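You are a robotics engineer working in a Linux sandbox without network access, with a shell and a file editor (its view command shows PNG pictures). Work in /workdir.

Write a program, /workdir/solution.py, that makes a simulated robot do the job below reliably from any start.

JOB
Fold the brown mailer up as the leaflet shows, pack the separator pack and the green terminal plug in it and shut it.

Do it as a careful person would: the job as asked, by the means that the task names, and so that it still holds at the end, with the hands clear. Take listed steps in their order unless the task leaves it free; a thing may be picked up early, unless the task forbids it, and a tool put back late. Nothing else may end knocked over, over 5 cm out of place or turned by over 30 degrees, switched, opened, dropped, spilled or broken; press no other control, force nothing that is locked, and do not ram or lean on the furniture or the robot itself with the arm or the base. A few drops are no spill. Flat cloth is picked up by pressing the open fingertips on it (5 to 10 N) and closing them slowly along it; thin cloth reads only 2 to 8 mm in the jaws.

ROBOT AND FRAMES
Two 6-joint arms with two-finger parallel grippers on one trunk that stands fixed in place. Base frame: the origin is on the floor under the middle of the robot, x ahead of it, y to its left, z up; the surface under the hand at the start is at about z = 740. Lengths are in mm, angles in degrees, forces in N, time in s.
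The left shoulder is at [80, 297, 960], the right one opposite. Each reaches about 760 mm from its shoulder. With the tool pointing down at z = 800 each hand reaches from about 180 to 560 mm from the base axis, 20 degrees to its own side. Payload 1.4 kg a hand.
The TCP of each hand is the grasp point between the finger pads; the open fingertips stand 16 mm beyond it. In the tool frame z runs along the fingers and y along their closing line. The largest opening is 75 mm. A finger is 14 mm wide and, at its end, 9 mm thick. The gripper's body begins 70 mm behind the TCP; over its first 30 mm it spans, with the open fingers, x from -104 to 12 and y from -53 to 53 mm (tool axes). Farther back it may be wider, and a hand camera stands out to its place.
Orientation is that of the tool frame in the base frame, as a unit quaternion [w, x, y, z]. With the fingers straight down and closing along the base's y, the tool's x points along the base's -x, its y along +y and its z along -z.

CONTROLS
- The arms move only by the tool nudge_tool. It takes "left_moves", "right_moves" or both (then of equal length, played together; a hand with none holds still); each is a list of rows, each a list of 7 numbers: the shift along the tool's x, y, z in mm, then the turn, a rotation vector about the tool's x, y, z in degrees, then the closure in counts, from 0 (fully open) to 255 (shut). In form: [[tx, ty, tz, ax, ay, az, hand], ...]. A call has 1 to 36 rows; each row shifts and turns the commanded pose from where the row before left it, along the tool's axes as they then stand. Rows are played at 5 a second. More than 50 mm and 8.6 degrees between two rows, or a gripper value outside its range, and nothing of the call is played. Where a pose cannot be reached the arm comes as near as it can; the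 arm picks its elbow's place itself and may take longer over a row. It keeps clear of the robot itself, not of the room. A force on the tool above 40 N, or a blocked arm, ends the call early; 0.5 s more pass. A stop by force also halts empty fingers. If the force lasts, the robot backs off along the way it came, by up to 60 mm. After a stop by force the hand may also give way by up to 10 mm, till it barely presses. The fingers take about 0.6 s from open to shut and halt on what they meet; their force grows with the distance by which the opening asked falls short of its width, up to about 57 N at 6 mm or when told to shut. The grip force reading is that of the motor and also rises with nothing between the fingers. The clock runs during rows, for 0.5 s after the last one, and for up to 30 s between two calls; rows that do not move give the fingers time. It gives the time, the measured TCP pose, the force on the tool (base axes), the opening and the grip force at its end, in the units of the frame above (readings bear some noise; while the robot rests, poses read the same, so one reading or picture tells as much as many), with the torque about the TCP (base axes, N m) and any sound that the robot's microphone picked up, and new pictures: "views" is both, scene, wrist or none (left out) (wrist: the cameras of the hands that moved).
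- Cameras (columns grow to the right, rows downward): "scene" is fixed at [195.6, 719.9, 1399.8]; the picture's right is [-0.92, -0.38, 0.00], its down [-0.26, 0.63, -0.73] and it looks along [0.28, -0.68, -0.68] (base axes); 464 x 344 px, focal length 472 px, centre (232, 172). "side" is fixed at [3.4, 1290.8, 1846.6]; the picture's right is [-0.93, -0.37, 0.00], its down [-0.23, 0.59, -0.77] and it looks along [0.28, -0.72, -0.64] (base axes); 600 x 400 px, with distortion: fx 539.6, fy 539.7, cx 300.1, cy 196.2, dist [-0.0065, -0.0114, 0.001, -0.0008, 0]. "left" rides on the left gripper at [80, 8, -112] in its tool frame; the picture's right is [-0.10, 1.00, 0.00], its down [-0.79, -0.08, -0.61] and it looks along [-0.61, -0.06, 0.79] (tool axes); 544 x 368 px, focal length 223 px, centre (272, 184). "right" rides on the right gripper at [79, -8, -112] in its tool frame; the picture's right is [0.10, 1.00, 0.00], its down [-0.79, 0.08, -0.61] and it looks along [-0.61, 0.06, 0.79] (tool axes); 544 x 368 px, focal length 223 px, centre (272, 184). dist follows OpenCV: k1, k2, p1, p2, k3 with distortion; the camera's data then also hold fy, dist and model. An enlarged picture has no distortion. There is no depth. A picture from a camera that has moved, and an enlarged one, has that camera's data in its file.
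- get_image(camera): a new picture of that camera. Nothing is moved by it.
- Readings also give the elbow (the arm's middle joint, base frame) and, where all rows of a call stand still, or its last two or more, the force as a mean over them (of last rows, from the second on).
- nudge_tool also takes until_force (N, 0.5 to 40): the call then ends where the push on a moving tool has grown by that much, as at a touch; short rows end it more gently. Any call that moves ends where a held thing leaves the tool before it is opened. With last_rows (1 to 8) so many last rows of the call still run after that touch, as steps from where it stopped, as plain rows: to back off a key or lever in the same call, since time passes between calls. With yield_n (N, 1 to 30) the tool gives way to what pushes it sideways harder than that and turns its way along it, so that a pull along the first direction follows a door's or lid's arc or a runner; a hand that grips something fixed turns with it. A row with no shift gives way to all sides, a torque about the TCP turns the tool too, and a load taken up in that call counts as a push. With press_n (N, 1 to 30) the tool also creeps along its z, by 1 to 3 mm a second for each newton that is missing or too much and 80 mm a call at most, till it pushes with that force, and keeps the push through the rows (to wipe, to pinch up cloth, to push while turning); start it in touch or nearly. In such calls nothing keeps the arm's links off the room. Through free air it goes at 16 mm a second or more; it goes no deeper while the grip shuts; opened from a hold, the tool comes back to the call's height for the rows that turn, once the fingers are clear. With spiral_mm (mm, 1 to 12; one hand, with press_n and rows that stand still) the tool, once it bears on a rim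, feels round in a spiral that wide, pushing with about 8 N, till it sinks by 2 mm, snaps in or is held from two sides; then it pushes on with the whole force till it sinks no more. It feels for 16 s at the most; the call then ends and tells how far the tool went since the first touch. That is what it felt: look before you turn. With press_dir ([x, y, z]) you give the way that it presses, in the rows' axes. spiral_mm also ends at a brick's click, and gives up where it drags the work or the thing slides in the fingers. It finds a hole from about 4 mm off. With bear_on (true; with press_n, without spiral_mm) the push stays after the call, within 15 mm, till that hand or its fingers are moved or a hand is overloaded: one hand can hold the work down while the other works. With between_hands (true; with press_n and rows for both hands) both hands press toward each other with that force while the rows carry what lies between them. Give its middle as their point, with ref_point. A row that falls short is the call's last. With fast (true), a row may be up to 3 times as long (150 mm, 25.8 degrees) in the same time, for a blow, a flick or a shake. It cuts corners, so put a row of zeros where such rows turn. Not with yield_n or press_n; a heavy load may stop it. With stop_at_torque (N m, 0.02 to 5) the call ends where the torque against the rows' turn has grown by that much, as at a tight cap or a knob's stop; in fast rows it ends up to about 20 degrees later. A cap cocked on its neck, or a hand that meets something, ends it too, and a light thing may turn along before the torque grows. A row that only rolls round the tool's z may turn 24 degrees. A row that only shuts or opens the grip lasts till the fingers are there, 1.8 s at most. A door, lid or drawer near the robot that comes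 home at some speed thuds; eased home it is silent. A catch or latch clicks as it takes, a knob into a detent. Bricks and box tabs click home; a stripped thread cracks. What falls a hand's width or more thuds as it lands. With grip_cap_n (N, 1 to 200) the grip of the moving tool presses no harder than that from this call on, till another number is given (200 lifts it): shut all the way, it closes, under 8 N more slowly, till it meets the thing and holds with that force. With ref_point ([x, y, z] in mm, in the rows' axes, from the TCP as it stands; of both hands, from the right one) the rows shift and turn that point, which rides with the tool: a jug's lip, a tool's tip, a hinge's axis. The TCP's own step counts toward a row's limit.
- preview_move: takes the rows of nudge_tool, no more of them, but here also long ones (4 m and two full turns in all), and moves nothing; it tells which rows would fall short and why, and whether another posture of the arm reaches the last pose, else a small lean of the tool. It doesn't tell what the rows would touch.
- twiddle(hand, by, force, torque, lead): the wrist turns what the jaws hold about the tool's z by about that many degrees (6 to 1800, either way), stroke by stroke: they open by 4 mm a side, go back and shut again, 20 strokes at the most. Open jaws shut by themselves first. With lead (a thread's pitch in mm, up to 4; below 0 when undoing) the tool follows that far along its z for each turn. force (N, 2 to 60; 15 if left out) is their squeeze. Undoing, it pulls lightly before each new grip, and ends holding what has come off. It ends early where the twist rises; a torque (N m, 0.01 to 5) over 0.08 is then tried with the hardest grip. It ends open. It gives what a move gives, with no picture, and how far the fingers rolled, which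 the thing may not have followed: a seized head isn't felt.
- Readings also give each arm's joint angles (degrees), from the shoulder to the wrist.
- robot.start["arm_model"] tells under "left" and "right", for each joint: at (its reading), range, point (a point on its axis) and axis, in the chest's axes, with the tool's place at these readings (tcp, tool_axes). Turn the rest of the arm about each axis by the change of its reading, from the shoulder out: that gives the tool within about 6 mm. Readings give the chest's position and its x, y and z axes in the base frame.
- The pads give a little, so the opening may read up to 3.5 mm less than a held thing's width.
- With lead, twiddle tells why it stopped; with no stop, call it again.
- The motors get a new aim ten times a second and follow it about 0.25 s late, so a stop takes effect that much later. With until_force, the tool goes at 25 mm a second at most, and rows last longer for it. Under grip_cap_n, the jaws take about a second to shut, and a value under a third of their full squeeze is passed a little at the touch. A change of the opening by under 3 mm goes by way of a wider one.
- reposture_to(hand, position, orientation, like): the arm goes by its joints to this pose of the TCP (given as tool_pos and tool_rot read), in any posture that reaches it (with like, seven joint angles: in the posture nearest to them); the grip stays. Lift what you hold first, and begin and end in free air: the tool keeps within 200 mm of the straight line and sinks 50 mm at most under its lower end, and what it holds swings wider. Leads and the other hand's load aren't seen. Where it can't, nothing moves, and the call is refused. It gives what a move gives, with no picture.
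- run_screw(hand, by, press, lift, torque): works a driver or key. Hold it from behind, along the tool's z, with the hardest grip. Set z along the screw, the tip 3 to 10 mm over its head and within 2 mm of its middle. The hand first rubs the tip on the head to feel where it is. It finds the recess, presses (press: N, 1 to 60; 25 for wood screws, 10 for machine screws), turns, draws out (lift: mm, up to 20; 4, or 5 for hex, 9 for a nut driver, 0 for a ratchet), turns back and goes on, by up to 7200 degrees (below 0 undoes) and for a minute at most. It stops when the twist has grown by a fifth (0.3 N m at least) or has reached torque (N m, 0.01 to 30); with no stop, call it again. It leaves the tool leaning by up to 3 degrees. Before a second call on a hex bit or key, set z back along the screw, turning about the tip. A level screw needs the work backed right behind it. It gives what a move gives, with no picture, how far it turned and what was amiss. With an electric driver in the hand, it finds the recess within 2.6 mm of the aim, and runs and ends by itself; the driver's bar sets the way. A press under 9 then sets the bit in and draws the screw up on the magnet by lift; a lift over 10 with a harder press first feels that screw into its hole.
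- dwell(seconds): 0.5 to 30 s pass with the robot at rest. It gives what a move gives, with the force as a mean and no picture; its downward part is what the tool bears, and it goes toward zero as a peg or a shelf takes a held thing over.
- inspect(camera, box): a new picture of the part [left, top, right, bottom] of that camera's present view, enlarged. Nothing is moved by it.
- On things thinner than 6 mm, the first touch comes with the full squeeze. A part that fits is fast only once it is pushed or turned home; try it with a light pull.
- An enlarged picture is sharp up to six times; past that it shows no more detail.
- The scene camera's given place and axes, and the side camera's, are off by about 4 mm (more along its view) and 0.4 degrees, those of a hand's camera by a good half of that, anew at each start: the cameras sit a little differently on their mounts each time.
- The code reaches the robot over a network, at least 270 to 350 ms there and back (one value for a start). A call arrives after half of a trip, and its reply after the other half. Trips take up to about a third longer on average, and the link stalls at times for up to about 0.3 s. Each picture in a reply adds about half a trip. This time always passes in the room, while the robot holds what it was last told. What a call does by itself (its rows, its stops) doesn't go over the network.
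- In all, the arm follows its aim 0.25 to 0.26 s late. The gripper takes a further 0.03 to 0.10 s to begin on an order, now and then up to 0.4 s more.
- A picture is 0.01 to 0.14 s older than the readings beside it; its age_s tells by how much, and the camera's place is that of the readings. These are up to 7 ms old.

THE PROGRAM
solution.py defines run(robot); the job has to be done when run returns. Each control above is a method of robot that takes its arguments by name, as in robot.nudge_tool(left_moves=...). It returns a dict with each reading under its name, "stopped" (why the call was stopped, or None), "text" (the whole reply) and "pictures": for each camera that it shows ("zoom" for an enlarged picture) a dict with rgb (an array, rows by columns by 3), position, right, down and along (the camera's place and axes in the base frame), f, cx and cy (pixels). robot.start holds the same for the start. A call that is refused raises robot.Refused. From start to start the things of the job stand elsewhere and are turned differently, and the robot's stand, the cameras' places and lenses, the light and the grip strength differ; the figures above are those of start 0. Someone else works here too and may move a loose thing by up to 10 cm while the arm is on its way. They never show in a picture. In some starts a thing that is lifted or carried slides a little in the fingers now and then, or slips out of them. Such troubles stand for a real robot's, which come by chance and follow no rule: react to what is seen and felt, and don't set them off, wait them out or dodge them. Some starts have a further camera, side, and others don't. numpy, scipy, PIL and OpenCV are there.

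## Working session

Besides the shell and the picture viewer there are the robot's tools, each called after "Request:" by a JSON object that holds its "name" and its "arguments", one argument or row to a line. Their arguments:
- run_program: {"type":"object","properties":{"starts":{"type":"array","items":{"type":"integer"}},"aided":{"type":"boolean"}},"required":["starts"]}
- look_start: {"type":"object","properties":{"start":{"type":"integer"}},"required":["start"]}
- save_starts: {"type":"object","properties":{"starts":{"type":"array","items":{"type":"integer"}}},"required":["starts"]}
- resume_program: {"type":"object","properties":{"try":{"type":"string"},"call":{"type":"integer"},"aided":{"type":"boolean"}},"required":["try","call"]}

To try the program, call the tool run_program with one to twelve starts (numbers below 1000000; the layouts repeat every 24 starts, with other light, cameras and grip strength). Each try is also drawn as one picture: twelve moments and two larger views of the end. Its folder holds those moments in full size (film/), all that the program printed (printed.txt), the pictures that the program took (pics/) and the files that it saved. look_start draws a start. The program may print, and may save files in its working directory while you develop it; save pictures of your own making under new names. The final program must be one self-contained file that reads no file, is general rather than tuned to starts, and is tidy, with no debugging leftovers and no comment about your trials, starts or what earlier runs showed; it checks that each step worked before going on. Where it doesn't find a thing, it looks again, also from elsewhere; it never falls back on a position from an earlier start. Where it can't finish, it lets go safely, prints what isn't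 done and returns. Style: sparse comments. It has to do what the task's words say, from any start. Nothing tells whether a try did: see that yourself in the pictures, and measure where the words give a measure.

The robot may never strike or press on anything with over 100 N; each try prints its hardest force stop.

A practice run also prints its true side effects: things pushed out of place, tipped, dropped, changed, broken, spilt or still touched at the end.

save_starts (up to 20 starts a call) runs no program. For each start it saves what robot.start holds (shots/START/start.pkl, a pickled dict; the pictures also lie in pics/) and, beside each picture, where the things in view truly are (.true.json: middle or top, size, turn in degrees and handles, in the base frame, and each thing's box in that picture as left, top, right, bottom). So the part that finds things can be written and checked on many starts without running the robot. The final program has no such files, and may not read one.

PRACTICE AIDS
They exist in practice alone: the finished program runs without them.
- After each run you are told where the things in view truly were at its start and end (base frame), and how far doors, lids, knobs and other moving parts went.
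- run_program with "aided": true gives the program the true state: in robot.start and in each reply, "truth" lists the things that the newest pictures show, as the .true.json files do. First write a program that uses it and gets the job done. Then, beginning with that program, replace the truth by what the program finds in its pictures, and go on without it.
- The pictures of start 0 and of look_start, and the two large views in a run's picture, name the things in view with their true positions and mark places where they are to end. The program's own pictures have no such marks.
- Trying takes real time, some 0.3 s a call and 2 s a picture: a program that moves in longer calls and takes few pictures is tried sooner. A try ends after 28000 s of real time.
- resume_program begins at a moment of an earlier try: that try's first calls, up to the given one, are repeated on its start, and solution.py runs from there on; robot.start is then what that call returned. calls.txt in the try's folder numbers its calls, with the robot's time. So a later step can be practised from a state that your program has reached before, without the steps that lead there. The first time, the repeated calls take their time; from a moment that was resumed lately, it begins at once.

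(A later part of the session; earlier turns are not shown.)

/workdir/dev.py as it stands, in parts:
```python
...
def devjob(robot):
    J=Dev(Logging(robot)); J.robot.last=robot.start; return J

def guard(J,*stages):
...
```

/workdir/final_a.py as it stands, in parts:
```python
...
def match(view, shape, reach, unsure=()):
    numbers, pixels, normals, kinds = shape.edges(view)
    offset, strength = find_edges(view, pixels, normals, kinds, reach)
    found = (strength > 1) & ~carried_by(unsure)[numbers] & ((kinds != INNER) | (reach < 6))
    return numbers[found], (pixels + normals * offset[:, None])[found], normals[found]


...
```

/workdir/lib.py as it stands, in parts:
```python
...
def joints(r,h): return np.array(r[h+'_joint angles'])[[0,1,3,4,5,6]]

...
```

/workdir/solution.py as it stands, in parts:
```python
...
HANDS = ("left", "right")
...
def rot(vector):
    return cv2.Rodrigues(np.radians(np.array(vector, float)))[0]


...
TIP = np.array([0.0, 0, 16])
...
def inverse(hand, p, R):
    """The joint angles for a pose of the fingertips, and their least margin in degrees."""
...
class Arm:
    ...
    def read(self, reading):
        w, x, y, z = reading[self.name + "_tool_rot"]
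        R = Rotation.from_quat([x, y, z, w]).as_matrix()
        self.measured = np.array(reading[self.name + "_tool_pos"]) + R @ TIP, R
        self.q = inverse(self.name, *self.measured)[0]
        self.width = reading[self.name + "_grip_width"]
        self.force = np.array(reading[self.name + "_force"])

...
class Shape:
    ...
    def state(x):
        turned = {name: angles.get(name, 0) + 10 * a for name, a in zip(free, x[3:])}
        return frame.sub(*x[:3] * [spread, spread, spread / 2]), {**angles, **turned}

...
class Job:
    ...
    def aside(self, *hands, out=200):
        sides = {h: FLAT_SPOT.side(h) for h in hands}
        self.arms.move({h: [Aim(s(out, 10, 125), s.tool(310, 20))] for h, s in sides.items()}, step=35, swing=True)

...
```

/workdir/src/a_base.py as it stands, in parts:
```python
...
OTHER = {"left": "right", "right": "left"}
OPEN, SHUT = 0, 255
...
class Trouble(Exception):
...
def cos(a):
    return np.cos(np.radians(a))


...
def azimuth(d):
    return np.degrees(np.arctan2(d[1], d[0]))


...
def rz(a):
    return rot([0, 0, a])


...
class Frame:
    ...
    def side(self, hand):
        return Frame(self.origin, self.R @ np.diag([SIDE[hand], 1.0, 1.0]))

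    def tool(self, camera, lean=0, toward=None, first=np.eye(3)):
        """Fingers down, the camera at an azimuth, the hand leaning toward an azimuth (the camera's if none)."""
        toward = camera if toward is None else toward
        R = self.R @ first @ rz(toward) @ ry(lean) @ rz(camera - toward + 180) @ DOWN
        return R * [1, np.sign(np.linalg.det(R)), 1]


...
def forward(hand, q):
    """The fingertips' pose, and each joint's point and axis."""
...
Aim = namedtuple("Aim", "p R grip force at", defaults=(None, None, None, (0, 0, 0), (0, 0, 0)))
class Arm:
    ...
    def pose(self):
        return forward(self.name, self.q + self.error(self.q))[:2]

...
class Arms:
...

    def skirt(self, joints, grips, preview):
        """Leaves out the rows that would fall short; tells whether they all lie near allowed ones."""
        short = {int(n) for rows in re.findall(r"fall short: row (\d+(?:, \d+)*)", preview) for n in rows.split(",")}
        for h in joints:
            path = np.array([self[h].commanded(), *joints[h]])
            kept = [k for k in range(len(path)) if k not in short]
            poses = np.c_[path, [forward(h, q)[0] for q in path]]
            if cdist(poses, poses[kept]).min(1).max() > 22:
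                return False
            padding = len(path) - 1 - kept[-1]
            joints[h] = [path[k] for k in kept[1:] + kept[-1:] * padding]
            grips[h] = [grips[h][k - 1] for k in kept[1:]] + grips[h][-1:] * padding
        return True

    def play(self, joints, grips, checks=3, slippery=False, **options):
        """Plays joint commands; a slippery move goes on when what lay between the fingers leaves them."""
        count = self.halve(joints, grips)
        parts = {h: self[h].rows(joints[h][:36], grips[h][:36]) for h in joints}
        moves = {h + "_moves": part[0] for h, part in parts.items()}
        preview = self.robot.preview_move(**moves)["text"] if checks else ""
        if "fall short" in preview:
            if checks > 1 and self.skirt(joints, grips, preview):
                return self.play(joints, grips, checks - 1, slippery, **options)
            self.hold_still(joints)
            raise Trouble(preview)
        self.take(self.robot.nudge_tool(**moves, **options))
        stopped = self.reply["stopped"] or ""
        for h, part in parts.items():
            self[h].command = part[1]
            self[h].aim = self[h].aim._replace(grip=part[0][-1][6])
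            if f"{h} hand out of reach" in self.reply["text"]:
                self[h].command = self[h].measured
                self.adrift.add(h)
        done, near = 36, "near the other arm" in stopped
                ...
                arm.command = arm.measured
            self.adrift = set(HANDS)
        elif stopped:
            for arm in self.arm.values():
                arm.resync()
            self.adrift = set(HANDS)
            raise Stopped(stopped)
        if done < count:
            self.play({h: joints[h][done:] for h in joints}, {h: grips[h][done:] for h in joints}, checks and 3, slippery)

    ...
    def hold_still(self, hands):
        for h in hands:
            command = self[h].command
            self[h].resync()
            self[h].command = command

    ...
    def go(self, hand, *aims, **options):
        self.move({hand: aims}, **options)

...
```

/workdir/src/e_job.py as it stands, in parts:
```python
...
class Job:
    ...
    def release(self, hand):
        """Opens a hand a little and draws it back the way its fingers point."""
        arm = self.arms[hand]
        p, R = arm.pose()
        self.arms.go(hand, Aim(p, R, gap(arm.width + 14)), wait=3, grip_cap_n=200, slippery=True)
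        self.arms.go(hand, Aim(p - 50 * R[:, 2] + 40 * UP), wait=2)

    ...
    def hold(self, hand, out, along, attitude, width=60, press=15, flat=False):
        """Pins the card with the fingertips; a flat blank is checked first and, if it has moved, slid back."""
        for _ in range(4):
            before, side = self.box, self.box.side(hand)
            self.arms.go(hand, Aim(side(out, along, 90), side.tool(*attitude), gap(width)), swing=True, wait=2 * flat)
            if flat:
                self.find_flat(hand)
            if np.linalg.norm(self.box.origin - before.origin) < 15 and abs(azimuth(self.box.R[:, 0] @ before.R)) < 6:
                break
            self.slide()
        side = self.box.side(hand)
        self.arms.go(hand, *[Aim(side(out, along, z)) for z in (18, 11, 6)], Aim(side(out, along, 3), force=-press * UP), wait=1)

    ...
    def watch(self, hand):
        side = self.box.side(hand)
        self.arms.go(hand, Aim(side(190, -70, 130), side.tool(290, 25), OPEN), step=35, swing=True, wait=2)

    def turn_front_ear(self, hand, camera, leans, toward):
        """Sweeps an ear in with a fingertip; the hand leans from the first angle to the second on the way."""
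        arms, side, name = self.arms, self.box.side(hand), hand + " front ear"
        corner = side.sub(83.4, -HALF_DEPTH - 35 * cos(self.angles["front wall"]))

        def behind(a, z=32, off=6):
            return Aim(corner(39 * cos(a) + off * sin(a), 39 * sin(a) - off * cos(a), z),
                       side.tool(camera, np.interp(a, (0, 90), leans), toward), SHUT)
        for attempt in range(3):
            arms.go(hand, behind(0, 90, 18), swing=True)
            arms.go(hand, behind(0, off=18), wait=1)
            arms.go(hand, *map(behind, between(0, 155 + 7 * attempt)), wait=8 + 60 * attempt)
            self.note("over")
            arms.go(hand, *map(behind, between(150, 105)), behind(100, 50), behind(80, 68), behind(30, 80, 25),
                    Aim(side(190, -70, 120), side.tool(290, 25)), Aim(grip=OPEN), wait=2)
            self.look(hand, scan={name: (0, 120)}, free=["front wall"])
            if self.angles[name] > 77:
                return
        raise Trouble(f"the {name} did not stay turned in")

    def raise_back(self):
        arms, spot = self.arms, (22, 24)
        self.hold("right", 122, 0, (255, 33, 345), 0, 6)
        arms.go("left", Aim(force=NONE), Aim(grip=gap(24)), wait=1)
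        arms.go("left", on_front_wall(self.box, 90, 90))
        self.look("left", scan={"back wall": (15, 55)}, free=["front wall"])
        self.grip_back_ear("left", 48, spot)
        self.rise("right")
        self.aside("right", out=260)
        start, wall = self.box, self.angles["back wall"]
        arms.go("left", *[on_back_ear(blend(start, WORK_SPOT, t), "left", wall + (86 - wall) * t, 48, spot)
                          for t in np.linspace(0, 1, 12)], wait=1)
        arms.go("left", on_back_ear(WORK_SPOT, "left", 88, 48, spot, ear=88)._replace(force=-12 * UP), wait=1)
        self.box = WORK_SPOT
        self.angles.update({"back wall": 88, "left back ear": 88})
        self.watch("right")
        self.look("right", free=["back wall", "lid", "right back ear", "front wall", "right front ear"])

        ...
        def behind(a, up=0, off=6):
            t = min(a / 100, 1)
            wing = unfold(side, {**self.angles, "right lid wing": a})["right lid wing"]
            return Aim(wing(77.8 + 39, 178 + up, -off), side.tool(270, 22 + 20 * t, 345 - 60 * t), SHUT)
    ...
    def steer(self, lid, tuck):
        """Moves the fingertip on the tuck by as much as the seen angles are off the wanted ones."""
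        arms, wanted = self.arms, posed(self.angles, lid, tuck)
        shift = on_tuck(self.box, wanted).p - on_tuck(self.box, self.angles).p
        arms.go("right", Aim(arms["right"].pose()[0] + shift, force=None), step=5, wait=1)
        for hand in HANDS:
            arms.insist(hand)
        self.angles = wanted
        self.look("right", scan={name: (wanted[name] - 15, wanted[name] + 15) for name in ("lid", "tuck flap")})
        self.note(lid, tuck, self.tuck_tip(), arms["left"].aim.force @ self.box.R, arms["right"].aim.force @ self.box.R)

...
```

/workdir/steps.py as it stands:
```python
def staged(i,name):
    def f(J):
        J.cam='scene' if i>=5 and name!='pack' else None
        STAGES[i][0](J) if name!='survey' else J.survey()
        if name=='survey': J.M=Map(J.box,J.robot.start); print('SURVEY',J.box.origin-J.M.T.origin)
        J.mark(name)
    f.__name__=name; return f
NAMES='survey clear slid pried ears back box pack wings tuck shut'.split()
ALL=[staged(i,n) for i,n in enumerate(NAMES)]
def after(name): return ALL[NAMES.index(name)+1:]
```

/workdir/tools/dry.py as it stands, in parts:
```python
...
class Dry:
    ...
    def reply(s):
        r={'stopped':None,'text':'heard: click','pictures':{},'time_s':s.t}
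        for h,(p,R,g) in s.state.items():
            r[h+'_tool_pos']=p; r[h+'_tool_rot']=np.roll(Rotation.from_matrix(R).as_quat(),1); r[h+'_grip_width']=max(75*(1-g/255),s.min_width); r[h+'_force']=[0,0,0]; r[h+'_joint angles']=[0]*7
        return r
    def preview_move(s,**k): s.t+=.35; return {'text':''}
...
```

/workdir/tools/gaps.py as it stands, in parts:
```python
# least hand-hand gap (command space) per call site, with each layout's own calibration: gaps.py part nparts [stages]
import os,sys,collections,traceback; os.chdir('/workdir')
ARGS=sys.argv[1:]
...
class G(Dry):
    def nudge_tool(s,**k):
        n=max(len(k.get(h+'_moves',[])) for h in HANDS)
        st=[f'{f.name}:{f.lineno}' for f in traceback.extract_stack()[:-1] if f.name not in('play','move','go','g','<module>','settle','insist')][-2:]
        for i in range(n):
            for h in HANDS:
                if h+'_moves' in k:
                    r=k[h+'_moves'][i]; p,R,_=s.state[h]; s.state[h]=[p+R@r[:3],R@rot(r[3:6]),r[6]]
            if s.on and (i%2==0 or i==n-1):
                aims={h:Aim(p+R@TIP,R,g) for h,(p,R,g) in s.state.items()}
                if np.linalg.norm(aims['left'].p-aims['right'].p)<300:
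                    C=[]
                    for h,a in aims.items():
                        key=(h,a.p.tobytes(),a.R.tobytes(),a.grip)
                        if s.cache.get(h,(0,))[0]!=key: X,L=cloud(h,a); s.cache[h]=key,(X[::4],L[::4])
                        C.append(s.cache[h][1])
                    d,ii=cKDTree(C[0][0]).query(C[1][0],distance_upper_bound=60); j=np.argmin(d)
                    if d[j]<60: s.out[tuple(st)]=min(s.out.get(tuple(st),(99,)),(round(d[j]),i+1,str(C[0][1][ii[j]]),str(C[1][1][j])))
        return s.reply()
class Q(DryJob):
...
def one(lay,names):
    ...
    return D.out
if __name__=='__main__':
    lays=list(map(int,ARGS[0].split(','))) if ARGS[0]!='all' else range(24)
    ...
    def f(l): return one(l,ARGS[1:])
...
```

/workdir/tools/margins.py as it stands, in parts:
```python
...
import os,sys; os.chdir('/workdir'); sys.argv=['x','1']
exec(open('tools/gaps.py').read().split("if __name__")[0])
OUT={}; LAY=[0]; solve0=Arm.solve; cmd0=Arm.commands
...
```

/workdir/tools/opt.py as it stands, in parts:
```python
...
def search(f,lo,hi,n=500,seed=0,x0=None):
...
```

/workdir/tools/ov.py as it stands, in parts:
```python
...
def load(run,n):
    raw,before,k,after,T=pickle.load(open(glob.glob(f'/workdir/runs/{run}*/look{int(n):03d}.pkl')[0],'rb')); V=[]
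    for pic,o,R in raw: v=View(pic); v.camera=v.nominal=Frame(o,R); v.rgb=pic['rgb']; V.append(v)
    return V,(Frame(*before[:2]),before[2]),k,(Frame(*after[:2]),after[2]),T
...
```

```bash
cd /workdir; cat > tools/seqs.py <<'E'
# record joint commands of both arms per call site: seqs.py layouts [stages] -> seqs.pkl
import os,sys; os.chdir('/workdir'); A_=sys.argv[1:]; sys.argv=['x','1']
exec(open('tools/gaps.py').read().split("if __name__")[0])
SEQ=[]; LAY=[0]
def nudge_tool(s,**k):
    n=max(len(k.get(h+'_moves',[])) for h in HANDS); rows=[]
    st=' '.join([f'{f.name}:{f.lineno}' for f in traceback.extract_stack()[:-1] if f.name not in('play','move','go','g','<module>','settle','insist')][-2:])
    for i in range(n):
        for h in HANDS:
            if h+'_moves' in k:
                r=k[h+'_moves'][i]; p,R,_=s.state[h]; s.state[h]=[p+R@r[:3],R@rot(r[3:6]),r[6]]
        P={h:p+R@TIP for h,(p,R,g) in s.state.items()}
        if s.on and np.linalg.norm(P['left']-P['right'])<290: rows.append({h:(inverse(h,p+R@TIP,R)[0],g) for h,(p,R,g) in s.state.items()})
    if rows: SEQ.append((LAY[0],st,rows))
    return s.reply()
G.nudge_tool=nudge_tool
for lay in map(int,A_[0].split(',')): LAY[0]=lay; one(lay,A_[1:])
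pickle.dump(SEQ,open('seqs.pkl','wb')); print(len(SEQ))
E
python3 tools/seqs.py 11,12
cat > probe.py <<'E'
exec(open('/workdir/dev.py').read())
def run(robot):
    J=Job(robot); J.aside(*HANDS); A=J.arms; out={}
    def short(rows,d):
        rows=rows[:1]+rows[:-1][::2]+rows[-1:]
        moves={h+'_moves':A[h].rows([r[h][0]+[d/2,0,0,0,0,0] for r in rows],[r[h][1] for r in rows])[0] for h in HANDS}
        try: t=robot.preview_move(**moves)['text']
        except robot.Refused as e: return 'refused '+str(e)[:60]
        s={int(n) for r in re.findall(r"fall short: row (\d+(?:, \d+)*)",t) for n in r.split(',')}-{1}
        return s and f"{min(s)}/{len(rows)} "+re.search(r'\(row \d+: ([^;]*)',t)[1]
    with open('log.txt','w',buffering=1) as fh:
        for lay,st,rows in pickle.load(open('/workdir/seqs.pkl','rb')):
            lo,hi=-4,4; why=short(rows,hi)
            if not why: continue
            for _ in range(5):
                w=short(rows,(lo+hi)/2)
                if w: hi,why=(lo+hi)/2,w
                else: lo=(lo+hi)/2
            print(lay,st,lo,why,file=fh)
E
cp probe.py solution.py
```

```text
344
```

Request:
{"name": "run_program", "arguments": {
  "starts": [11],
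  "aided": true
}}

```text
start 11: the program ran to its end; ended at 164 s after 411 calls; force stops 0; side effects: none; picture: runs/086_start11/film.png
truly, at the start (base frame, mm): brown mailer middle [427.0, -28.0, 741.0], turned -70.0 degrees; separator pack middle [687.0, 191.0, 749.0], turned 114.0 degrees; brown mailer inside top [430.0, -27.0, 742.0], turned -70.0 degrees; green terminal plug middle [574.0, -177.0, 749.0], turned 101.0 degrees; brown mailer left inner wall middle [365.0, 141.0, 741.0], turned to 0.0 degrees (shut 90.0, open 0.0); brown mailer left wall top middle [376.0, 111.0, 741.0], turned to 0.0 degrees (shut 90.0, open 0.0); brown mailer left front ear middle [313.0, 44.0, 741.0], turned to -0.0 degrees (shut 90.0, open 0.0); brown mailer left outer wall middle [387.0, 81.0, 741.0], turned to -0.0 degrees (shut 90.0, open 0.0); brown mailer left back ear middle [467.0, 100.0, 741.0], turned to 0.0 degrees (shut 90.0, open 0.0); brown mailer front wall middle [349.0, -57.0, 741.0], turned to 0.0 degrees (shut 90.0, open 0.0); brown mailer back wall middle [505.0, 0.0, 741.0], turned to -0.0 degrees (shut 90.0, open 0.0); brown mailer left lid wing middle [549.0, 123.0, 741.0], turned to 0.0 degrees (shut 90.0, open 0.0); brown mailer lid middle [583.0, 28.0, 741.0], turned to -0.0 degrees (shut 90.0, open 0.0); brown mailer right front ear middle [386.0, -157.0, 741.0], turned to -0.0 degrees (shut 90.0, open 0.0); brown mailer right outer wall middle [466.0, -137.0, 741.0], turned to -0.0 degrees (shut 90.0, open 0.0); brown mailer right inner wall middle [488.0, -198.0, 741.0], turned to 0.0 degrees (shut 90.0, open 0.0)
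truly, at the end (base frame, mm): brown mailer middle [427.0, -28.0, 741.0], turned -70.0 degrees; separator pack middle [687.0, 191.0, 749.0], turned 114.0 degrees; brown mailer inside top [430.0, -27.0, 742.0], turned -70.0 degrees; green terminal plug middle [574.0, -177.0, 749.0], turned 101.0 degrees; brown mailer right front ear middle [386.0, -157.0, 741.0], turned to -0.0 degrees (shut 90.0, open 0.0); brown mailer left inner wall middle [365.0, 141.0, 741.0], turned to 0.0 degrees (shut 90.0, open 0.0); brown mailer left wall top middle [376.0, 111.0, 741.0], turned to 0.0 degrees (shut 90.0, open 0.0); brown mailer left outer wall middle [387.0, 81.0, 741.0], turned to -0.0 degrees (shut 90.0, open 0.0); brown mailer front wall middle [349.0, -57.0, 741.0], turned to 0.0 degrees (shut 90.0, open 0.0); brown mailer right outer wall middle [466.0, -137.0, 741.0], turned to -0.0 degrees (shut 90.0, open 0.0); brown mailer left front ear middle [313.0, 44.0, 741.0], turned to -0.0 degrees (shut 90.0, open 0.0); brown mailer right wall top middle [477.0, -168.0, 741.0], turned to 0.0 degrees (shut 90.0, open 0.0); brown mailer right inner wall middle [488.0, -198.0, 741.0], turned to 0.0 degrees (shut 90.0, open 0.0); brown mailer left back ear middle [467.0, 100.0, 741.0], turned to 0.0 degrees (shut 90.0, open 0.0); brown mailer right back ear middle [540.0, -101.0, 741.0], turned to 0.0 degrees (shut 90.0, open 0.0); brown mailer left lid wing middle [549.0, 123.0, 741.0], turned to 0.0 degrees (shut 90.0, open 0.0)
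truly, parts that move: brown mailer left inner wall turns from 90 (shut) to 0 (open) degrees: 0 at the start, 0 to 0 on the way, 0 at the end; brown mailer left wall top turns from 90 (shut) to 0 (open) degrees: 0 at the start, 0 to 0 on the way, 0 at the end; brown mailer left front ear turns from 90 (shut) to 0 (open) degrees: -0 at the start, -0 to -0 on the way, -0 at the end; brown mailer left outer wall turns from 90 (shut) to 0 (open) degrees: -0 at the start, -0 to -0 on the way, -0 at the end; brown mailer left back ear turns from 90 (shut) to 0 (open) degrees: 0 at the start, 0 to 0 on the way, 0 at the end; brown mailer front wall turns from 90 (shut) to 0 (open) degrees: 0 at the start, 0 to 0 on the way, 0 at the end; brown mailer back wall turns from 90 (shut) to 0 (open) degrees: -0 at the start, -0 to -0 on the way, -0 at the end; brown mailer left lid wing turns from 90 (shut) to 0 (open) degrees: 0 at the start, 0 to 0 on the way, 0 at the end
```

```bash
cd /workdir; cp final_a.py solution.py; cat $(ls -d runs/*_start11 | tail -1)/log.txt
```

```text
11 raise_front:351 watch:364 3.5 3/4 the arm would meet the other arm
11 raise_walls:701 raise_front:355 2.25 3/8 the arm would meet the other arm
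11 raise_walls:701 raise_front:359 0.5 7/9 the arm would meet the other arm
11 raise_walls:702 turn_front_ear:375 0.5 7/7 the arm would meet the other arm
11 raise_walls:702 turn_front_ear:377 -4 10/15 the arm would meet the other arm
11 raise_walls:702 turn_front_ear:379 3.25 8/14 the arm would meet the other arm
11 raise_walls:703 raise_back:390 2.25 4/4 the arm would meet the other arm
11 bend_tuck:567 turn_tuck:552 1.75 8/9 the arm would meet the robot's body
12 raise_walls:701 raise_front:359 2.5 7/9 the arm would meet the other arm
12 raise_walls:702 turn_front_ear:375 3.5 7/7 the arm would meet the other arm
12 raise_walls:703 raise_back:390 1.75 4/4 the arm would meet the other arm
12 bend_tuck:567 turn_tuck:552 -2.5 9/9 the arm would meet the robot's body
12 bend_tuck:567 turn_tuck:555 -0.25 2/7 the arm would meet the robot's body
```

```bash
cd /workdir; python3 - <<'E'
def sub(p,*pairs):
    p='/workdir/'+p; s=open(p).read()
    for a,b in pairs:
        assert a in s,(p,a); s=s.replace(a,b)
    open(p,'w').write(s)
sub('src/a_base.py',
('''    def skirt(self, joints, grips, preview):
        """Leaves out the rows that would fall short; tells whether they all lie near allowed ones."""
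        short = {int(n) for rows in re.findall(r"fall short: row (\\d+(?:, \\d+)*)", preview) for n in rows.split(",")}
        for h in joints:
''','''    def dodge(self, joints, short):
        """Leans the hands away from each other, about their tips, round the rows that would fall short."""
        for h, path in joints.items():
            other = forward(OTHER[h], self[OTHER[h]].q)[2][4]
            for k, q in enumerate(path):
                p, R, points, _ = forward(h, q)
                lean = 6 * max(0, 1 - min(abs(k + 1 - row) for row in short) / 4)
                R = rot(lean * rz(azimuth(points[4] - other))[:, 1]) @ R
                q, margin = inverse(h, p, R)
                if margin > 1.5 and R[2, 2] < -cos(62):
                    path[k] = q

    def skirt(self, joints, grips, short):
        """Leaves out the rows that would fall short; tells whether they all lie near allowed ones."""
        for h in joints:
'''),
('''    def play(self, joints, grips, checks=3, slippery=False, **options):''','''    def play(self, joints, grips, checks=6, slippery=False, **options):'''),
('''        if "fall short" in preview:
            if checks > 1 and self.skirt(joints, grips, preview):
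                return self.play(joints, grips, checks - 1, slippery, **options)
            self.hold_still(joints)
            raise Trouble(preview)
''','''        short = {int(n) for rows in re.findall(r"fall short: row (\\d+(?:, \\d+)*)", preview) for n in rows.split(",")}
        if short:
            if checks == 1 or not self.skirt(joints, grips, short):
                if checks == 1 or "other arm" not in preview:
                    self.hold_still(joints)
                    raise Trouble(preview)
                self.dodge(joints, short)
            return self.play(joints, grips, checks - 1, slippery, **options)
'''),
("checks and 3, slippery)","checks and 6, slippery)"))
sub('src/e_job.py',
("wait=3, grip_cap_n=200, slippery=True)\n        self.arms.go(hand, Aim(p - 50","wait=3, grip_cap_n=200, slippery=True, checks=0)\n        self.arms.go(hand, Aim(p - 50"),
('''            for hand in HANDS:
                with suppress(Trouble, robot.Refused):''','''            for hand in 2 * HANDS:
                with suppress(Trouble, robot.Refused):'''),
("side(190, -70, 130), side.tool(290, 25), OPEN), step=35","side(205, -65, 130), side.tool(295, 28), OPEN), step=35"),
("Aim(side(190, -70, 120), side.tool(290, 25)), Aim(grip=OPEN)","Aim(side(205, -65, 120), side.tool(295, 28)), Aim(grip=OPEN)"))
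E
grep -n "self.watch(" src/e_job.py
cat > crowd.py <<'E'
# dev hook: in-situ margin (degrees of joint 1) to the other arm for each move
import traceback
play0=Arms.play; dodge0=Arms.dodge; skirt0=Arms.skirt
def site(): return ' '.join([f'{f.name}:{f.lineno}' for f in traceback.extract_stack()[:-1] if f.name not in('play','move','go','g','<module>','settle','insist','site','dodge','skirt')][-2:])
def play(s,joints,grips,checks=6,slippery=False,**o):
    if checks==6 and len(joints)==1:
        h=next(iter(joints)); P=s[OTHER[h]].pose()[0]
        if min(np.linalg.norm(forward(h,q)[0]-P) for q in joints[h])<290 and len(joints[h])>3:
            def short(d):
                t=s.robot.preview_move(**{h+'_moves':s[h].rows([q+[d,0,0,0,0,0] for q in joints[h][:36]],grips[h][:36])[0]})['text']
                return 'other arm' in t and re.search(r'fall short: row ([\d, ]*)',t)[1]
            lo,hi=-3,3; why=short(hi)
            if why:
                for _ in range(4):
                    w=short((lo+hi)/2)
                    if w: hi,why=(lo+hi)/2,w
                    else: lo=(lo+hi)/2
                print('MARGIN',site(),h,lo,'rows',why[:30],'of',len(joints[h]))
    return play0(s,joints,grips,checks,slippery,**o)
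def dodge(s,joints,short): print('DODGE',site(),min(short),max(short),[len(j) for j in joints.values()]); return dodge0(s,joints,short)
def skirt(s,joints,grips,short):
    n=[len(j) for j in joints.values()]; r=skirt0(s,joints,grips,short)
    if r: print('SKIRT',site(),min(short),max(short),n)
    return r
Arms.play,Arms.dodge,Arms.skirt=play,dodge,skirt
E
cat > drv2.py <<'E'
exec(open('/workdir/dev.py').read())
exec(open('/workdir/crowd.py').read())
def run(robot):
    J=devjob(robot); guard(J,*ALL)
E
python3 tools/quick.py | tail -1; python3 tools/build.py; cp drv2.py solution.py; cat tools/lg.sh
```

```text
351:        self.watch("right")
401:        self.watch("right")
443:        self.watch(hand)
461:        self.watch("left")
ok
1690 lines
# lg.sh run from to : log between marks
sed -n "/MARK $2 /,/MARK $3 /p" /workdir/runs/$1/log.txt | grep -v ITEM | sed 's/, 74[12]\]/]/; s/np.float64//g; s/  */ /g; s/\[ /[/g; s/ \]/]/g' | cut -c1-${4:-190}
```

Request:
{"name": "run_program", "arguments": {
  "starts": [11,59,83,36],
  "aided": true
}}

```text
start 11: the program ran to its end; ended at 1373 s after 1043 calls; force stops 0; side effects: none; picture: runs/087_start11/film.png
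truly, at the start (base frame, mm): brown mailer middle [427.0, -28.0, 741.0], turned -70.0 degrees; separator pack middle [687.0, 191.0, 749.0], turned 114.0 degrees; brown mailer inside top [430.0, -27.0, 742.0], turned -70.0 degrees; green terminal plug middle [574.0, -177.0, 749.0], turned 101.0 degrees; brown mailer left inner wall middle [365.0, 141.0, 741.0], turned to 0.0 degrees (shut 90.0, open 0.0); brown mailer left wall top middle [376.0, 111.0, 741.0], turned to 0.0 degrees (shut 90.0, open 0.0); brown mailer left front ear middle [313.0, 44.0, 741.0], turned to -0.0 degrees (shut 90.0, open 0.0); brown mailer left outer wall middle [387.0, 81.0, 741.0], turned to -0.0 degrees (shut 90.0, open 0.0); brown mailer left back ear middle [467.0, 100.0, 741.0], turned to 0.0 degrees (shut 90.0, open 0.0); brown mailer front wall middle [349.0, -57.0, 741.0], turned to 0.0 degrees (shut 90.0, open 0.0); brown mailer back wall middle [505.0, 0.0, 741.0], turned to -0.0 degrees (shut 90.0, open 0.0); brown mailer left lid wing middle [549.0, 123.0, 741.0], turned to 0.0 degrees (shut 90.0, open 0.0); brown mailer lid middle [583.0, 28.0, 741.0], turned to -0.0 degrees (shut 90.0, open 0.0); brown mailer right front ear middle [386.0, -157.0, 741.0], turned to -0.0 degrees (shut 90.0, open 0.0); brown mailer right outer wall middle [466.0, -137.0, 741.0], turned to -0.0 degrees (shut 90.0, open 0.0); brown mailer right inner wall middle [488.0, -198.0, 741.0], turned to 0.0 degrees (shut 90.0, open 0.0)
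truly, at the end (base frame, mm): brown mailer middle [469.0, -74.0, 741.0], turned -35.0 degrees; separator pack middle [445.0, -64.0, 751.0], turned -126.0 degrees; brown mailer inside top [472.0, -71.0, 742.0], turned -35.0 degrees; green terminal plug middle [487.0, -96.0, 751.0], turned -124.0 degrees; brown mailer left wall top middle [401.0, -26.0, 801.0], turned to 86.4 degrees (shut 90.0, open 0.0); brown mailer left lid wing middle [408.0, -29.0, 777.0], turned to 94.2 degrees (shut 90.0, open 0.0); brown mailer left outer wall middle [399.0, -25.0, 771.0], turned to 89.6 degrees (shut 90.0, open 0.0); brown mailer left inner wall middle [403.0, -28.0, 772.0], turned to 92.9 degrees (shut 90.0, open 0.0); brown mailer left back ear middle [418.0, -1.0, 770.0], turned to 89.5 degrees (shut 90.0, open 0.0); brown mailer front wall middle [439.0, -117.0, 771.0], turned to 91.3 degrees (shut 90.0, open 0.0); brown mailer tuck flap middle [440.0, -116.0, 770.0], turned to 86.7 degrees (shut 90.0, open 0.0); brown mailer left front ear middle [384.0, -50.0, 769.0], turned to 89.5 degrees (shut 90.0, open 0.0); brown mailer right wall top middle [538.0, -122.0, 801.0], turned to 84.8 degrees (shut 90.0, open 0.0); brown mailer lid middle [471.0, -72.0, 799.0], turned to 92.8 degrees (shut 90.0, open 0.0); brown mailer right lid wing middle [532.0, -116.0, 777.0], turned to 96.2 degrees (shut 90.0, open 0.0); brown mailer right inner wall middle [536.0, -120.0, 772.0], turned to 94.5 degrees (shut 90.0, open 0.0)
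truly, parts that move: brown mailer left inner wall turns from 90 (shut) to 0 (open) degrees: 0 at the start, -0.3 to 128.1 on the way, 92.9 at the end; brown mailer left wall top turns from 90 (shut) to 0 (open) degrees: 0 at the start, 0 to 88.4 on the way, 86.4 at the end; brown mailer left front ear turns from 90 (shut) to 0 (open) degrees: -0 at the start, -11.5 to 170.9 on the way, 89.5 at the end; brown mailer left outer wall turns from 90 (shut) to 0 (open) degrees: -0 at the start, -0.1 to 90.4 on the way, 89.6 at the end; brown mailer left back ear turns from 90 (shut) to 0 (open) degrees: 0 at the start, 0 to 172 on the way, 89.5 at the end; brown mailer front wall turns from 90 (shut) to 0 (open) degrees: 0 at the start, 0 to 146.6 on the way, 91.3 at the end; brown mailer back wall turns from 90 (shut) to 0 (open) degrees: -0 at the start, -0.7 to 90.6 on the way, 89.3 at the end; brown mailer left lid wing turns from 90 (shut) to 0 (open) degrees: 0 at the start, -0.5 to 161.2 on the way, 94.2 at the end
END

start 59: the program ran to its end; ended at 1305 s after 990 calls; force stops 0; side effects: none; picture: runs/087_start59/film.png
truly, at the start (base frame, mm): brown mailer middle [427.0, -28.0, 741.0], turned -70.0 degrees; separator pack middle [687.0, 191.0, 749.0], turned 114.0 degrees; brown mailer inside top [430.0, -27.0, 742.0], turned -70.0 degrees; green terminal plug middle [574.0, -177.0, 749.0], turned 101.0 degrees; brown mailer right front ear middle [386.0, -157.0, 741.0], turned to -0.0 degrees (shut 90.0, open 0.0); brown mailer left inner wall middle [365.0, 141.0, 741.0], turned to 0.0 degrees (shut 90.0, open 0.0); brown mailer right inner wall middle [488.0, -198.0, 741.0], turned to 0.0 degrees (shut 90.0, open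 0.0)
truly, at the end (base frame, mm): brown mailer middle [472.0, -75.0, 741.0], turned -35.0 degrees; separator pack middle [449.0, -67.0, 751.0], turned -127.0 degrees; brown mailer inside top [474.0, -72.0, 742.0], turned -35.0 degrees; green terminal plug middle [491.0, -96.0, 751.0], turned -125.0 degrees; brown mailer left wall top middle [403.0, -27.0, 801.0], turned to 86.0 degrees (shut 90.0, open 0.0); brown mailer left lid wing middle [410.0, -30.0, 778.0], turned to 92.9 degrees (shut 90.0, open 0.0); brown mailer left outer wall middle [402.0, -26.0, 771.0], turned to 89.6 degrees (shut 90.0, open 0.0); brown mailer left inner wall middle [406.0, -29.0, 772.0], turned to 93.3 degrees (shut 90.0, open 0.0); brown mailer left back ear middle [421.0, -2.0, 770.0], turned to 89.5 degrees (shut 90.0, open 0.0); brown mailer left front ear middle [386.0, -51.0, 769.0], turned to 89.5 degrees (shut 90.0, open 0.0); brown mailer front wall middle [441.0, -119.0, 771.0], turned to 91.3 degrees (shut 90.0, open 0.0); brown mailer tuck flap middle [442.0, -117.0, 773.0], turned to 88.0 degrees (shut 90.0, open 0.0); brown mailer right front ear middle [523.0, -148.0, 769.0], turned to 89.5 degrees (shut 90.0, open 0.0); brown mailer lid middle [473.0, -74.0, 800.0], turned to 91.6 degrees (shut 90.0, open 0.0); brown mailer right wall top middle [540.0, -124.0, 801.0], turned to 84.0 degrees (shut 90.0, open 0.0); brown mailer right lid wing middle [534.0, -119.0, 778.0], turned to 94.0 degrees (shut 90.0, open 0.0)
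truly, parts that move: brown mailer right front ear turns from 90 (shut) to 0 (open) degrees: -0 at the start, -11.5 to 157.9 on the way, 89.5 at the end; brown mailer left inner wall turns from 90 (shut) to 0 (open) degrees: 0 at the start, -0.3 to 126.8 on the way, 93.3 at the end; brown mailer right inner wall turns from 90 (shut) to 0 (open) degrees: 0 at the start, -0.1 to 129.7 on the way, 95.3 at the end; brown mailer left wall top turns from 90 (shut) to 0 (open) degrees: 0 at the start, 0 to 88 on the way, 86 at the end; brown mailer left outer wall turns from 90 (shut) to 0 (open) degrees: -0 at the start, -0.2 to 90.4 on the way, 89.6 at the end; brown mailer left front ear turns from 90 (shut) to 0 (open) degrees: -0 at the start, -11.5 to 170.4 on the way, 89.5 at the end; brown mailer left back ear turns from 90 (shut) to 0 (open) degrees: 0 at the start, 0 to 172 on the way, 89.5 at the end; brown mailer right wall top turns from 90 (shut) to 0 (open) degrees: 0 at the start, 0 to 87.6 on the way, 84 at the end
END

start 83: the program ran to its end; ended at 1251 s after 1002 calls; force stops 0; side effects: none; picture: runs/087_start83/film.png
truly, at the start (base frame, mm): brown mailer middle [427.0, -28.0, 741.0], turned -70.0 degrees; separator pack middle [687.0, 191.0, 749.0], turned 114.0 degrees; brown mailer inside top [430.0, -27.0, 742.0], turned -70.0 degrees; green terminal plug middle [574.0, -177.0, 749.0], turned 101.0 degrees; brown mailer right inner wall middle [488.0, -198.0, 741.0], turned to 0.0 degrees (shut 90.0, open 0.0); brown mailer right front ear middle [386.0, -157.0, 741.0], turned to -0.0 degrees (shut 90.0, open 0.0); brown mailer left inner wall middle [365.0, 141.0, 741.0], turned to 0.0 degrees (shut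 90.0, open 0.0); brown mailer right wall top middle [477.0, -168.0, 741.0], turned to 0.0 degrees (shut 90.0, open 0.0)
truly, at the end (base frame, mm): brown mailer middle [466.0, -73.0, 741.0], turned -38.0 degrees; separator pack middle [441.0, -64.0, 751.0], turned -128.0 degrees; brown mailer inside top [469.0, -70.0, 742.0], turned -38.0 degrees; green terminal plug middle [485.0, -94.0, 751.0], turned -126.0 degrees; brown mailer left wall top middle [400.0, -22.0, 801.0], turned to 86.2 degrees (shut 90.0, open 0.0); brown mailer left lid wing middle [406.0, -26.0, 779.0], turned to 92.9 degrees (shut 90.0, open 0.0); brown mailer left outer wall middle [398.0, -21.0, 771.0], turned to 89.6 degrees (shut 90.0, open 0.0); brown mailer left inner wall middle [402.0, -24.0, 772.0], turned to 93.1 degrees (shut 90.0, open 0.0); brown mailer left back ear middle [419.0, 2.0, 770.0], turned to 89.5 degrees (shut 90.0, open 0.0); brown mailer left front ear middle [382.0, -46.0, 769.0], turned to 89.5 degrees (shut 90.0, open 0.0); brown mailer tuck flap middle [435.0, -114.0, 775.0], turned to 89.2 degrees (shut 90.0, open 0.0); brown mailer front wall middle [434.0, -115.0, 771.0], turned to 91.3 degrees (shut 90.0, open 0.0); brown mailer lid middle [468.0, -72.0, 801.0], turned to 90.4 degrees (shut 90.0, open 0.0); brown mailer right front ear middle [515.0, -148.0, 769.0], turned to 89.5 degrees (shut 90.0, open 0.0); brown mailer right wall top middle [533.0, -125.0, 801.0], turned to 83.7 degrees (shut 90.0, open 0.0); brown mailer right lid wing middle [527.0, -119.0, 779.0], turned to 94.6 degrees (shut 90.0, open 0.0)
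truly, parts that move: brown mailer right inner wall turns from 90 (shut) to 0 (open) degrees: 0 at the start, 0 to 129.8 on the way, 95.6 at the end; brown mailer right front ear turns from 90 (shut) to 0 (open) degrees: -0 at the start, -12.1 to 157.7 on the way, 89.5 at the end; brown mailer left inner wall turns from 90 (shut) to 0 (open) degrees: 0 at the start, -0.2 to 127.7 on the way, 93.1 at the end; brown mailer right wall top turns from 90 (shut) to 0 (open) degrees: 0 at the start, 0 to 87.5 on the way, 83.7 at the end; brown mailer left wall top turns from 90 (shut) to 0 (open) degrees: 0 at the start, 0 to 88.2 on the way, 86.2 at the end; brown mailer left outer wall turns from 90 (shut) to 0 (open) degrees: -0 at the start, -0.2 to 90.4 on the way, 89.6 at the end; brown mailer left front ear turns from 90 (shut) to 0 (open) degrees: -0 at the start, -12.1 to 170 on the way, 89.5 at the end; brown mailer right outer wall turns from 90 (shut) to 0 (open) degrees: -0 at the start, -0.6 to 90.4 on the way, 89.6 at the end
END

start 36: the program ran to its end; ended at 1309 s after 998 calls; force stops 0; side effects: none; picture: runs/087_start36/film.png
truly, at the start (base frame, mm): brown mailer middle [404.0, -66.0, 741.0], turned -88.0 degrees; separator pack middle [494.0, 114.0, 749.0], turned -82.0 degrees; brown mailer inside top [408.0, -66.0, 742.0], turned -88.0 degrees; green terminal plug middle [329.0, -353.0, 749.0], turned 175.0 degrees; brown mailer right front ear middle [325.0, -175.0, 741.0], turned to -0.0 degrees (shut 90.0, open 0.0); brown mailer right outer wall middle [407.0, -182.0, 741.0], turned to -0.0 degrees (shut 90.0, open 0.0); brown mailer right wall top middle [408.0, -214.0, 741.0], turned to -0.0 degrees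 (shut 90.0, open 0.0); brown mailer right inner wall middle [409.0, -246.0, 741.0], turned to 0.0 degrees (shut 90.0, open 0.0); brown mailer front wall middle [321.0, -68.0, 741.0], turned to 0.0 degrees (shut 90.0, open 0.0); brown mailer right back ear middle [489.0, -171.0, 741.0], turned to 0.0 degrees (shut 90.0, open 0.0); brown mailer back wall middle [488.0, -64.0, 741.0], turned to 0.0 degrees (shut 90.0, open 0.0); brown mailer left front ear middle [319.0, 39.0, 741.0], turned to -0.0 degrees (shut 90.0, open 0.0); brown mailer right lid wing middle [574.0, -161.0, 741.0], turned to 0.0 degrees (shut 90.0, open 0.0); brown mailer left outer wall middle [401.0, 50.0, 741.0], turned to -0.0 degrees (shut 90.0, open 0.0); brown mailer lid middle [570.0, -62.0, 741.0], turned to -0.0 degrees (shut 90.0, open 0.0); brown mailer left back ear middle [483.0, 43.0, 741.0], turned to 0.0 degrees (shut 90.0, open 0.0)
truly, at the end (base frame, mm): brown mailer middle [454.0, -90.0, 741.0], turned -38.0 degrees; separator pack middle [436.0, -78.0, 751.0], turned 51.0 degrees; brown mailer inside top [456.0, -87.0, 742.0], turned -38.0 degrees; green terminal plug middle [475.0, -111.0, 751.0], turned -126.0 degrees; brown mailer left wall top middle [388.0, -38.0, 801.0], turned to 86.3 degrees (shut 90.0, open 0.0); brown mailer left lid wing middle [395.0, -42.0, 778.0], turned to 93.2 degrees (shut 90.0, open 0.0); brown mailer left outer wall middle [386.0, -37.0, 771.0], turned to 89.6 degrees (shut 90.0, open 0.0); brown mailer left inner wall middle [390.0, -40.0, 772.0], turned to 93.0 degrees (shut 90.0, open 0.0); brown mailer left back ear middle [407.0, -14.0, 770.0], turned to 89.5 degrees (shut 90.0, open 0.0); brown mailer left front ear middle [370.0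, -62.0, 769.0], turned to 89.5 degrees (shut 90.0, open 0.0); brown mailer front wall middle [421.0, -132.0, 771.0], turned to 91.3 degrees (shut 90.0, open 0.0); brown mailer tuck flap middle [422.0, -130.0, 772.0], turned to 87.7 degrees (shut 90.0, open 0.0); brown mailer right front ear middle [501.0, -165.0, 769.0], turned to 89.5 degrees (shut 90.0, open 0.0); brown mailer lid middle [455.0, -89.0, 800.0], turned to 91.9 degrees (shut 90.0, open 0.0); brown mailer right wall top middle [520.0, -142.0, 801.0], turned to 85.3 degrees (shut 90.0, open 0.0); brown mailer right lid wing middle [514.0, -136.0, 778.0], turned to 94.9 degrees (shut 90.0, open 0.0)
truly, parts that move: brown mailer right front ear turns from 90 (shut) to 0 (open) degrees: -0 at the start, -10.6 to 157.1 on the way, 89.5 at the end; brown mailer right outer wall turns from 90 (shut) to 0 (open) degrees: -0 at the start, -0.9 to 90.4 on the way, 89.6 at the end; brown mailer right wall top turns from 90 (shut) to 0 (open) degrees: -0 at the start, -0 to 88.6 on the way, 85.3 at the end; brown mailer right inner wall turns from 90 (shut) to 0 (open) degrees: 0 at the start, 0 to 129.2 on the way, 94 at the end; brown mailer front wall turns from 90 (shut) to 0 (open) degrees: 0 at the start, 0 to 146.2 on the way, 91.3 at the end; brown mailer right back ear turns from 90 (shut) to 0 (open) degrees: 0 at the start, 0 to 172 on the way, 89.5 at the end; brown mailer back wall turns from 90 (shut) to 0 (open) degrees: 0 at the start, -0.5 to 91 on the way, 89.2 at the end; brown mailer left front ear turns from 90 (shut) to 0 (open) degrees: -0 at the start, -10.6 to 166.4 on the way, 89.5 at the end
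END
```

```bash
cd /workdir; cp final_a.py solution.py; for d in runs/087_start*; do echo == $d; grep -E "MARGIN|DODGE|SKIRT|STOP|DOUBT|TROUBLE|BUG|^END" $d/log.txt | cut -c1-200; done
```

```text
== runs/087_start11
MARGIN raise_walls:702 turn_front_ear:375 right -1.125 rows 10  of 10
SKIRT raise_walls:702 turn_front_ear:375 9 10 [10]
MARGIN raise_walls:702 turn_front_ear:377 right 2.25 rows 19  of 27
MARGIN raise_back:388 hold:275 right -0.375 rows 6, 7, 8, 9  of 9
DODGE raise_back:388 hold:275 7 10 [10]
MARGIN raise_walls:703 raise_back:390 left 1.875 rows 4  of 4
   STOP 561 stopped in row 5 (right hand): the held thing left the tool; the commanded pose is now the measured one
   STOP 624 stopped in row 22 (left hand): the held thing left the tool; the commanded pose is now the measured one
END call 1043 t 1367.5 ([469, -74, 741], -35, 0) fw=91 llw=94 lwt=86 l=93 riw=94 rlw=96 rwt=85 tf=87
== runs/087_start36
MARGIN raise_walls:702 turn_front_ear:375 right 0.375 rows 10  of 10
MARGIN raise_back:388 hold:275 right 0.375 rows 7, 8, 9  of 9
   STOP 506 stopped in row 6 (right hand): the held thing left the tool; the commanded pose is now the measured one
   STOP 568 stopped in row 1 (left hand): the held thing left the tool; the commanded pose is now the measured one
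END call 998 t 1303.9 ([454, -90, 741], -38, 0) fw=91 llw=93 lwt=86 l=92 rlw=95 rwt=85 tf=88
== runs/087_start59
MARGIN raise_walls:702 turn_front_ear:375 right -0.75 rows 10  of 10
SKIRT raise_walls:702 turn_front_ear:375 9 10 [10]
MARGIN raise_walls:702 turn_front_ear:377 right 2.625 rows 19  of 27
MARGIN raise_back:388 hold:275 right 0.375 rows 7, 8, 9, 10  of 10
MARGIN raise_walls:703 raise_back:390 left 1.875 rows 4  of 4
   STOP 540 stopped in row 5 (right hand): the held thing left the tool; the commanded pose is now the measured one
   STOP 594 stopped in row 5 (left hand): the held thing left the tool; the commanded pose is now the measured one
END call 990 t 1299.5 ([472, -75, 741], -35, 0) fw=91 llw=93 lwt=86 l=92 rlw=94 rwt=84 tf=88
== runs/087_start83
MARGIN raise_walls:702 turn_front_ear:375 right 0.75 rows 10  of 10
MARGIN raise_back:388 hold:275 right 0.75 rows 7, 8, 9  of 9
MARGIN raise_walls:703 raise_back:390 left 2.25 rows 4  of 4
   STOP 536 stopped in row 5 (right hand): the held thing left the tool; the commanded pose is now the measured one
END call 1002 t 1245.9 ([466, -73, 741], -38, 0) fw=91 llw=93 lwt=86 l=90 rlw=95 rwt=84 tf=89
```

```bash
cd /workdir; python3 - <<'E'
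def sub(p,*pairs):
    p='/workdir/'+p; s=open(p).read()
    for a,b in pairs:
        assert a in s,(p,a); s=s.replace(a,b)
    open(p,'w').write(s)
sub('src/e_job.py',("behind(0, 90, 18), swing=True","behind(0, 70, 18), swing=True"),
("Aim(side(out, along, 90), side.tool(*attitude)","Aim(side(out, along, 90 if flat else 65), side.tool(*attitude)"),
("(255, 33, 345), 0, 6","(255, 38, 345), 0, 6"))
E
for d in runs/08[247]_start*; do [ -f $d/log.txt ] || continue; python3 - $d <<'E'
import sys,re
L=open(sys.argv[1]+'/log.txt').read().splitlines(); out=[]
for l in L:
    m=re.match(r'\s*(right off|flush|squeezed|squared|END)',l)
    if m:
        g=lambda k:(re.search(r' '+k+r'=(-?\d+)',l) or [0,'--'])[1]
        out.append(f"{m[1][:7]} {g('bw')}/{g('l')}/{g('tf')}")
print(sys.argv[1][5:],' | '.join(out[-6:]))
E
done
```

```text
082_start27 right o 86/88/90 | flush 86/94/84 | squeeze 87/93/86 | squared 88/92/88 | END --/92/88
082_start28 right o 83/88/88 | flush 83/97/82 | squeeze 84/96/83 | squared 87/94/86 | END --/94/86
082_start29 right o 86/87/90 | flush 86/96/83 | squeeze 88/94/86 | squared 89/93/87 | END --/93/87
082_start30 right o 84/89/88 | flush 84/96/82 | squeeze 88/93/87 | squared 89/91/88 | END --/91/88
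082_start32 right o 86/88/90 | flush 86/95/84 | squeeze 88/92/87 | squared 89/91/88 | END --/91/88
082_start34 right o 85/89/88 | flush 85/97/82 | squeeze 89/93/86 | squared 89/93/87 | END --/93/87
082_start36 right o 84/86/90 | flush 84/97/82 | squeeze 87/94/86 | squared 89/91/89 | END --/91/89
082_start39 right o 83/93/85 | flush 83/97/81 | squeeze 85/95/84 | squared 88/93/87 | END --/93/87
082_start41 flush --/25/-- | squeeze 85/70/2 | squared 85/58/-- | END 85/44/--
082_start42 right o 85/89/89 | flush 85/96/83 | squeeze 85/96/83 | squared 87/94/85 | END --/94/85
082_start44 right o 84/91/87 | flush 84/96/82 | squeeze 84/96/83 | squared 87/93/86 | END --/93/86
082_start46 right o 83/88/88 | flush 83/98/81 | squeeze 86/95/85 | squared 89/92/88 | END --/92/88
084_start35 
084_start37 right o 83/94/84 | flush 83/99/80 | squeeze 84/98/81 | squared 85/97/82 | END --/97/82
084_start41 right o 85/89/88 | flush 85/97/82 | squeeze 88/94/85 | squared 89/93/87 | END --/93/87
084_start48 right o 83/96/83 | flush 83/96/82 | squeeze 84/96/83 | squared 84/95/84 | END --/95/84
084_start49 right o 86/86/90 | flush 86/95/84 | squeeze 89/91/88 | squared 89/91/88 | END --/91/88
084_start50 right o 84/95/84 | flush 84/98/81 | squeeze 89/93/87 | squared 89/93/87 | END --/93/87
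084_start55 right o 83/90/86 | flush 83/98/81 | squeeze 85/96/83 | squared 88/93/87 | END --/93/87
084_start57 right o 85/87/90 | flush 85/96/83 | squeeze 85/96/84 | squared 86/95/84 | END --/95/84
084_start62 right o 86/54/70 | right o 84/87/89 | flush 84/97/82 | squeeze 86/92/87 | squared 89/89/90 | END --/89/90
084_start64 right o 87/90/89 | flush 87/94/85 | squeeze 89/91/88 | squared 89/91/88 | END --/91/88
084_start67 right o 83/94/84 | flush 84/97/82 | squeeze 88/92/87 | squared 89/91/89 | END --/91/89
084_start71 right o 84/92/86 | flush 84/99/80 | squeeze 85/98/81 | squared 85/97/82 | END --/97/82
087_start11 right o 86/89/88 | flush 86/97/82 | squeeze 89/93/87 | squared 89/93/87 | END --/93/87
087_start36 right o 86/89/88 | flush 86/96/83 | squeeze 87/94/86 | squared 89/92/88 | END --/92/88
087_start59 right o 85/92/86 | flush 85/96/83 | squeeze 89/92/88 | squared 89/92/88 | END --/92/88
087_start83 right o 84/92/86 | flush 84/96/83 | squeeze 88/92/88 | squared 89/90/89 | END --/90/89
```

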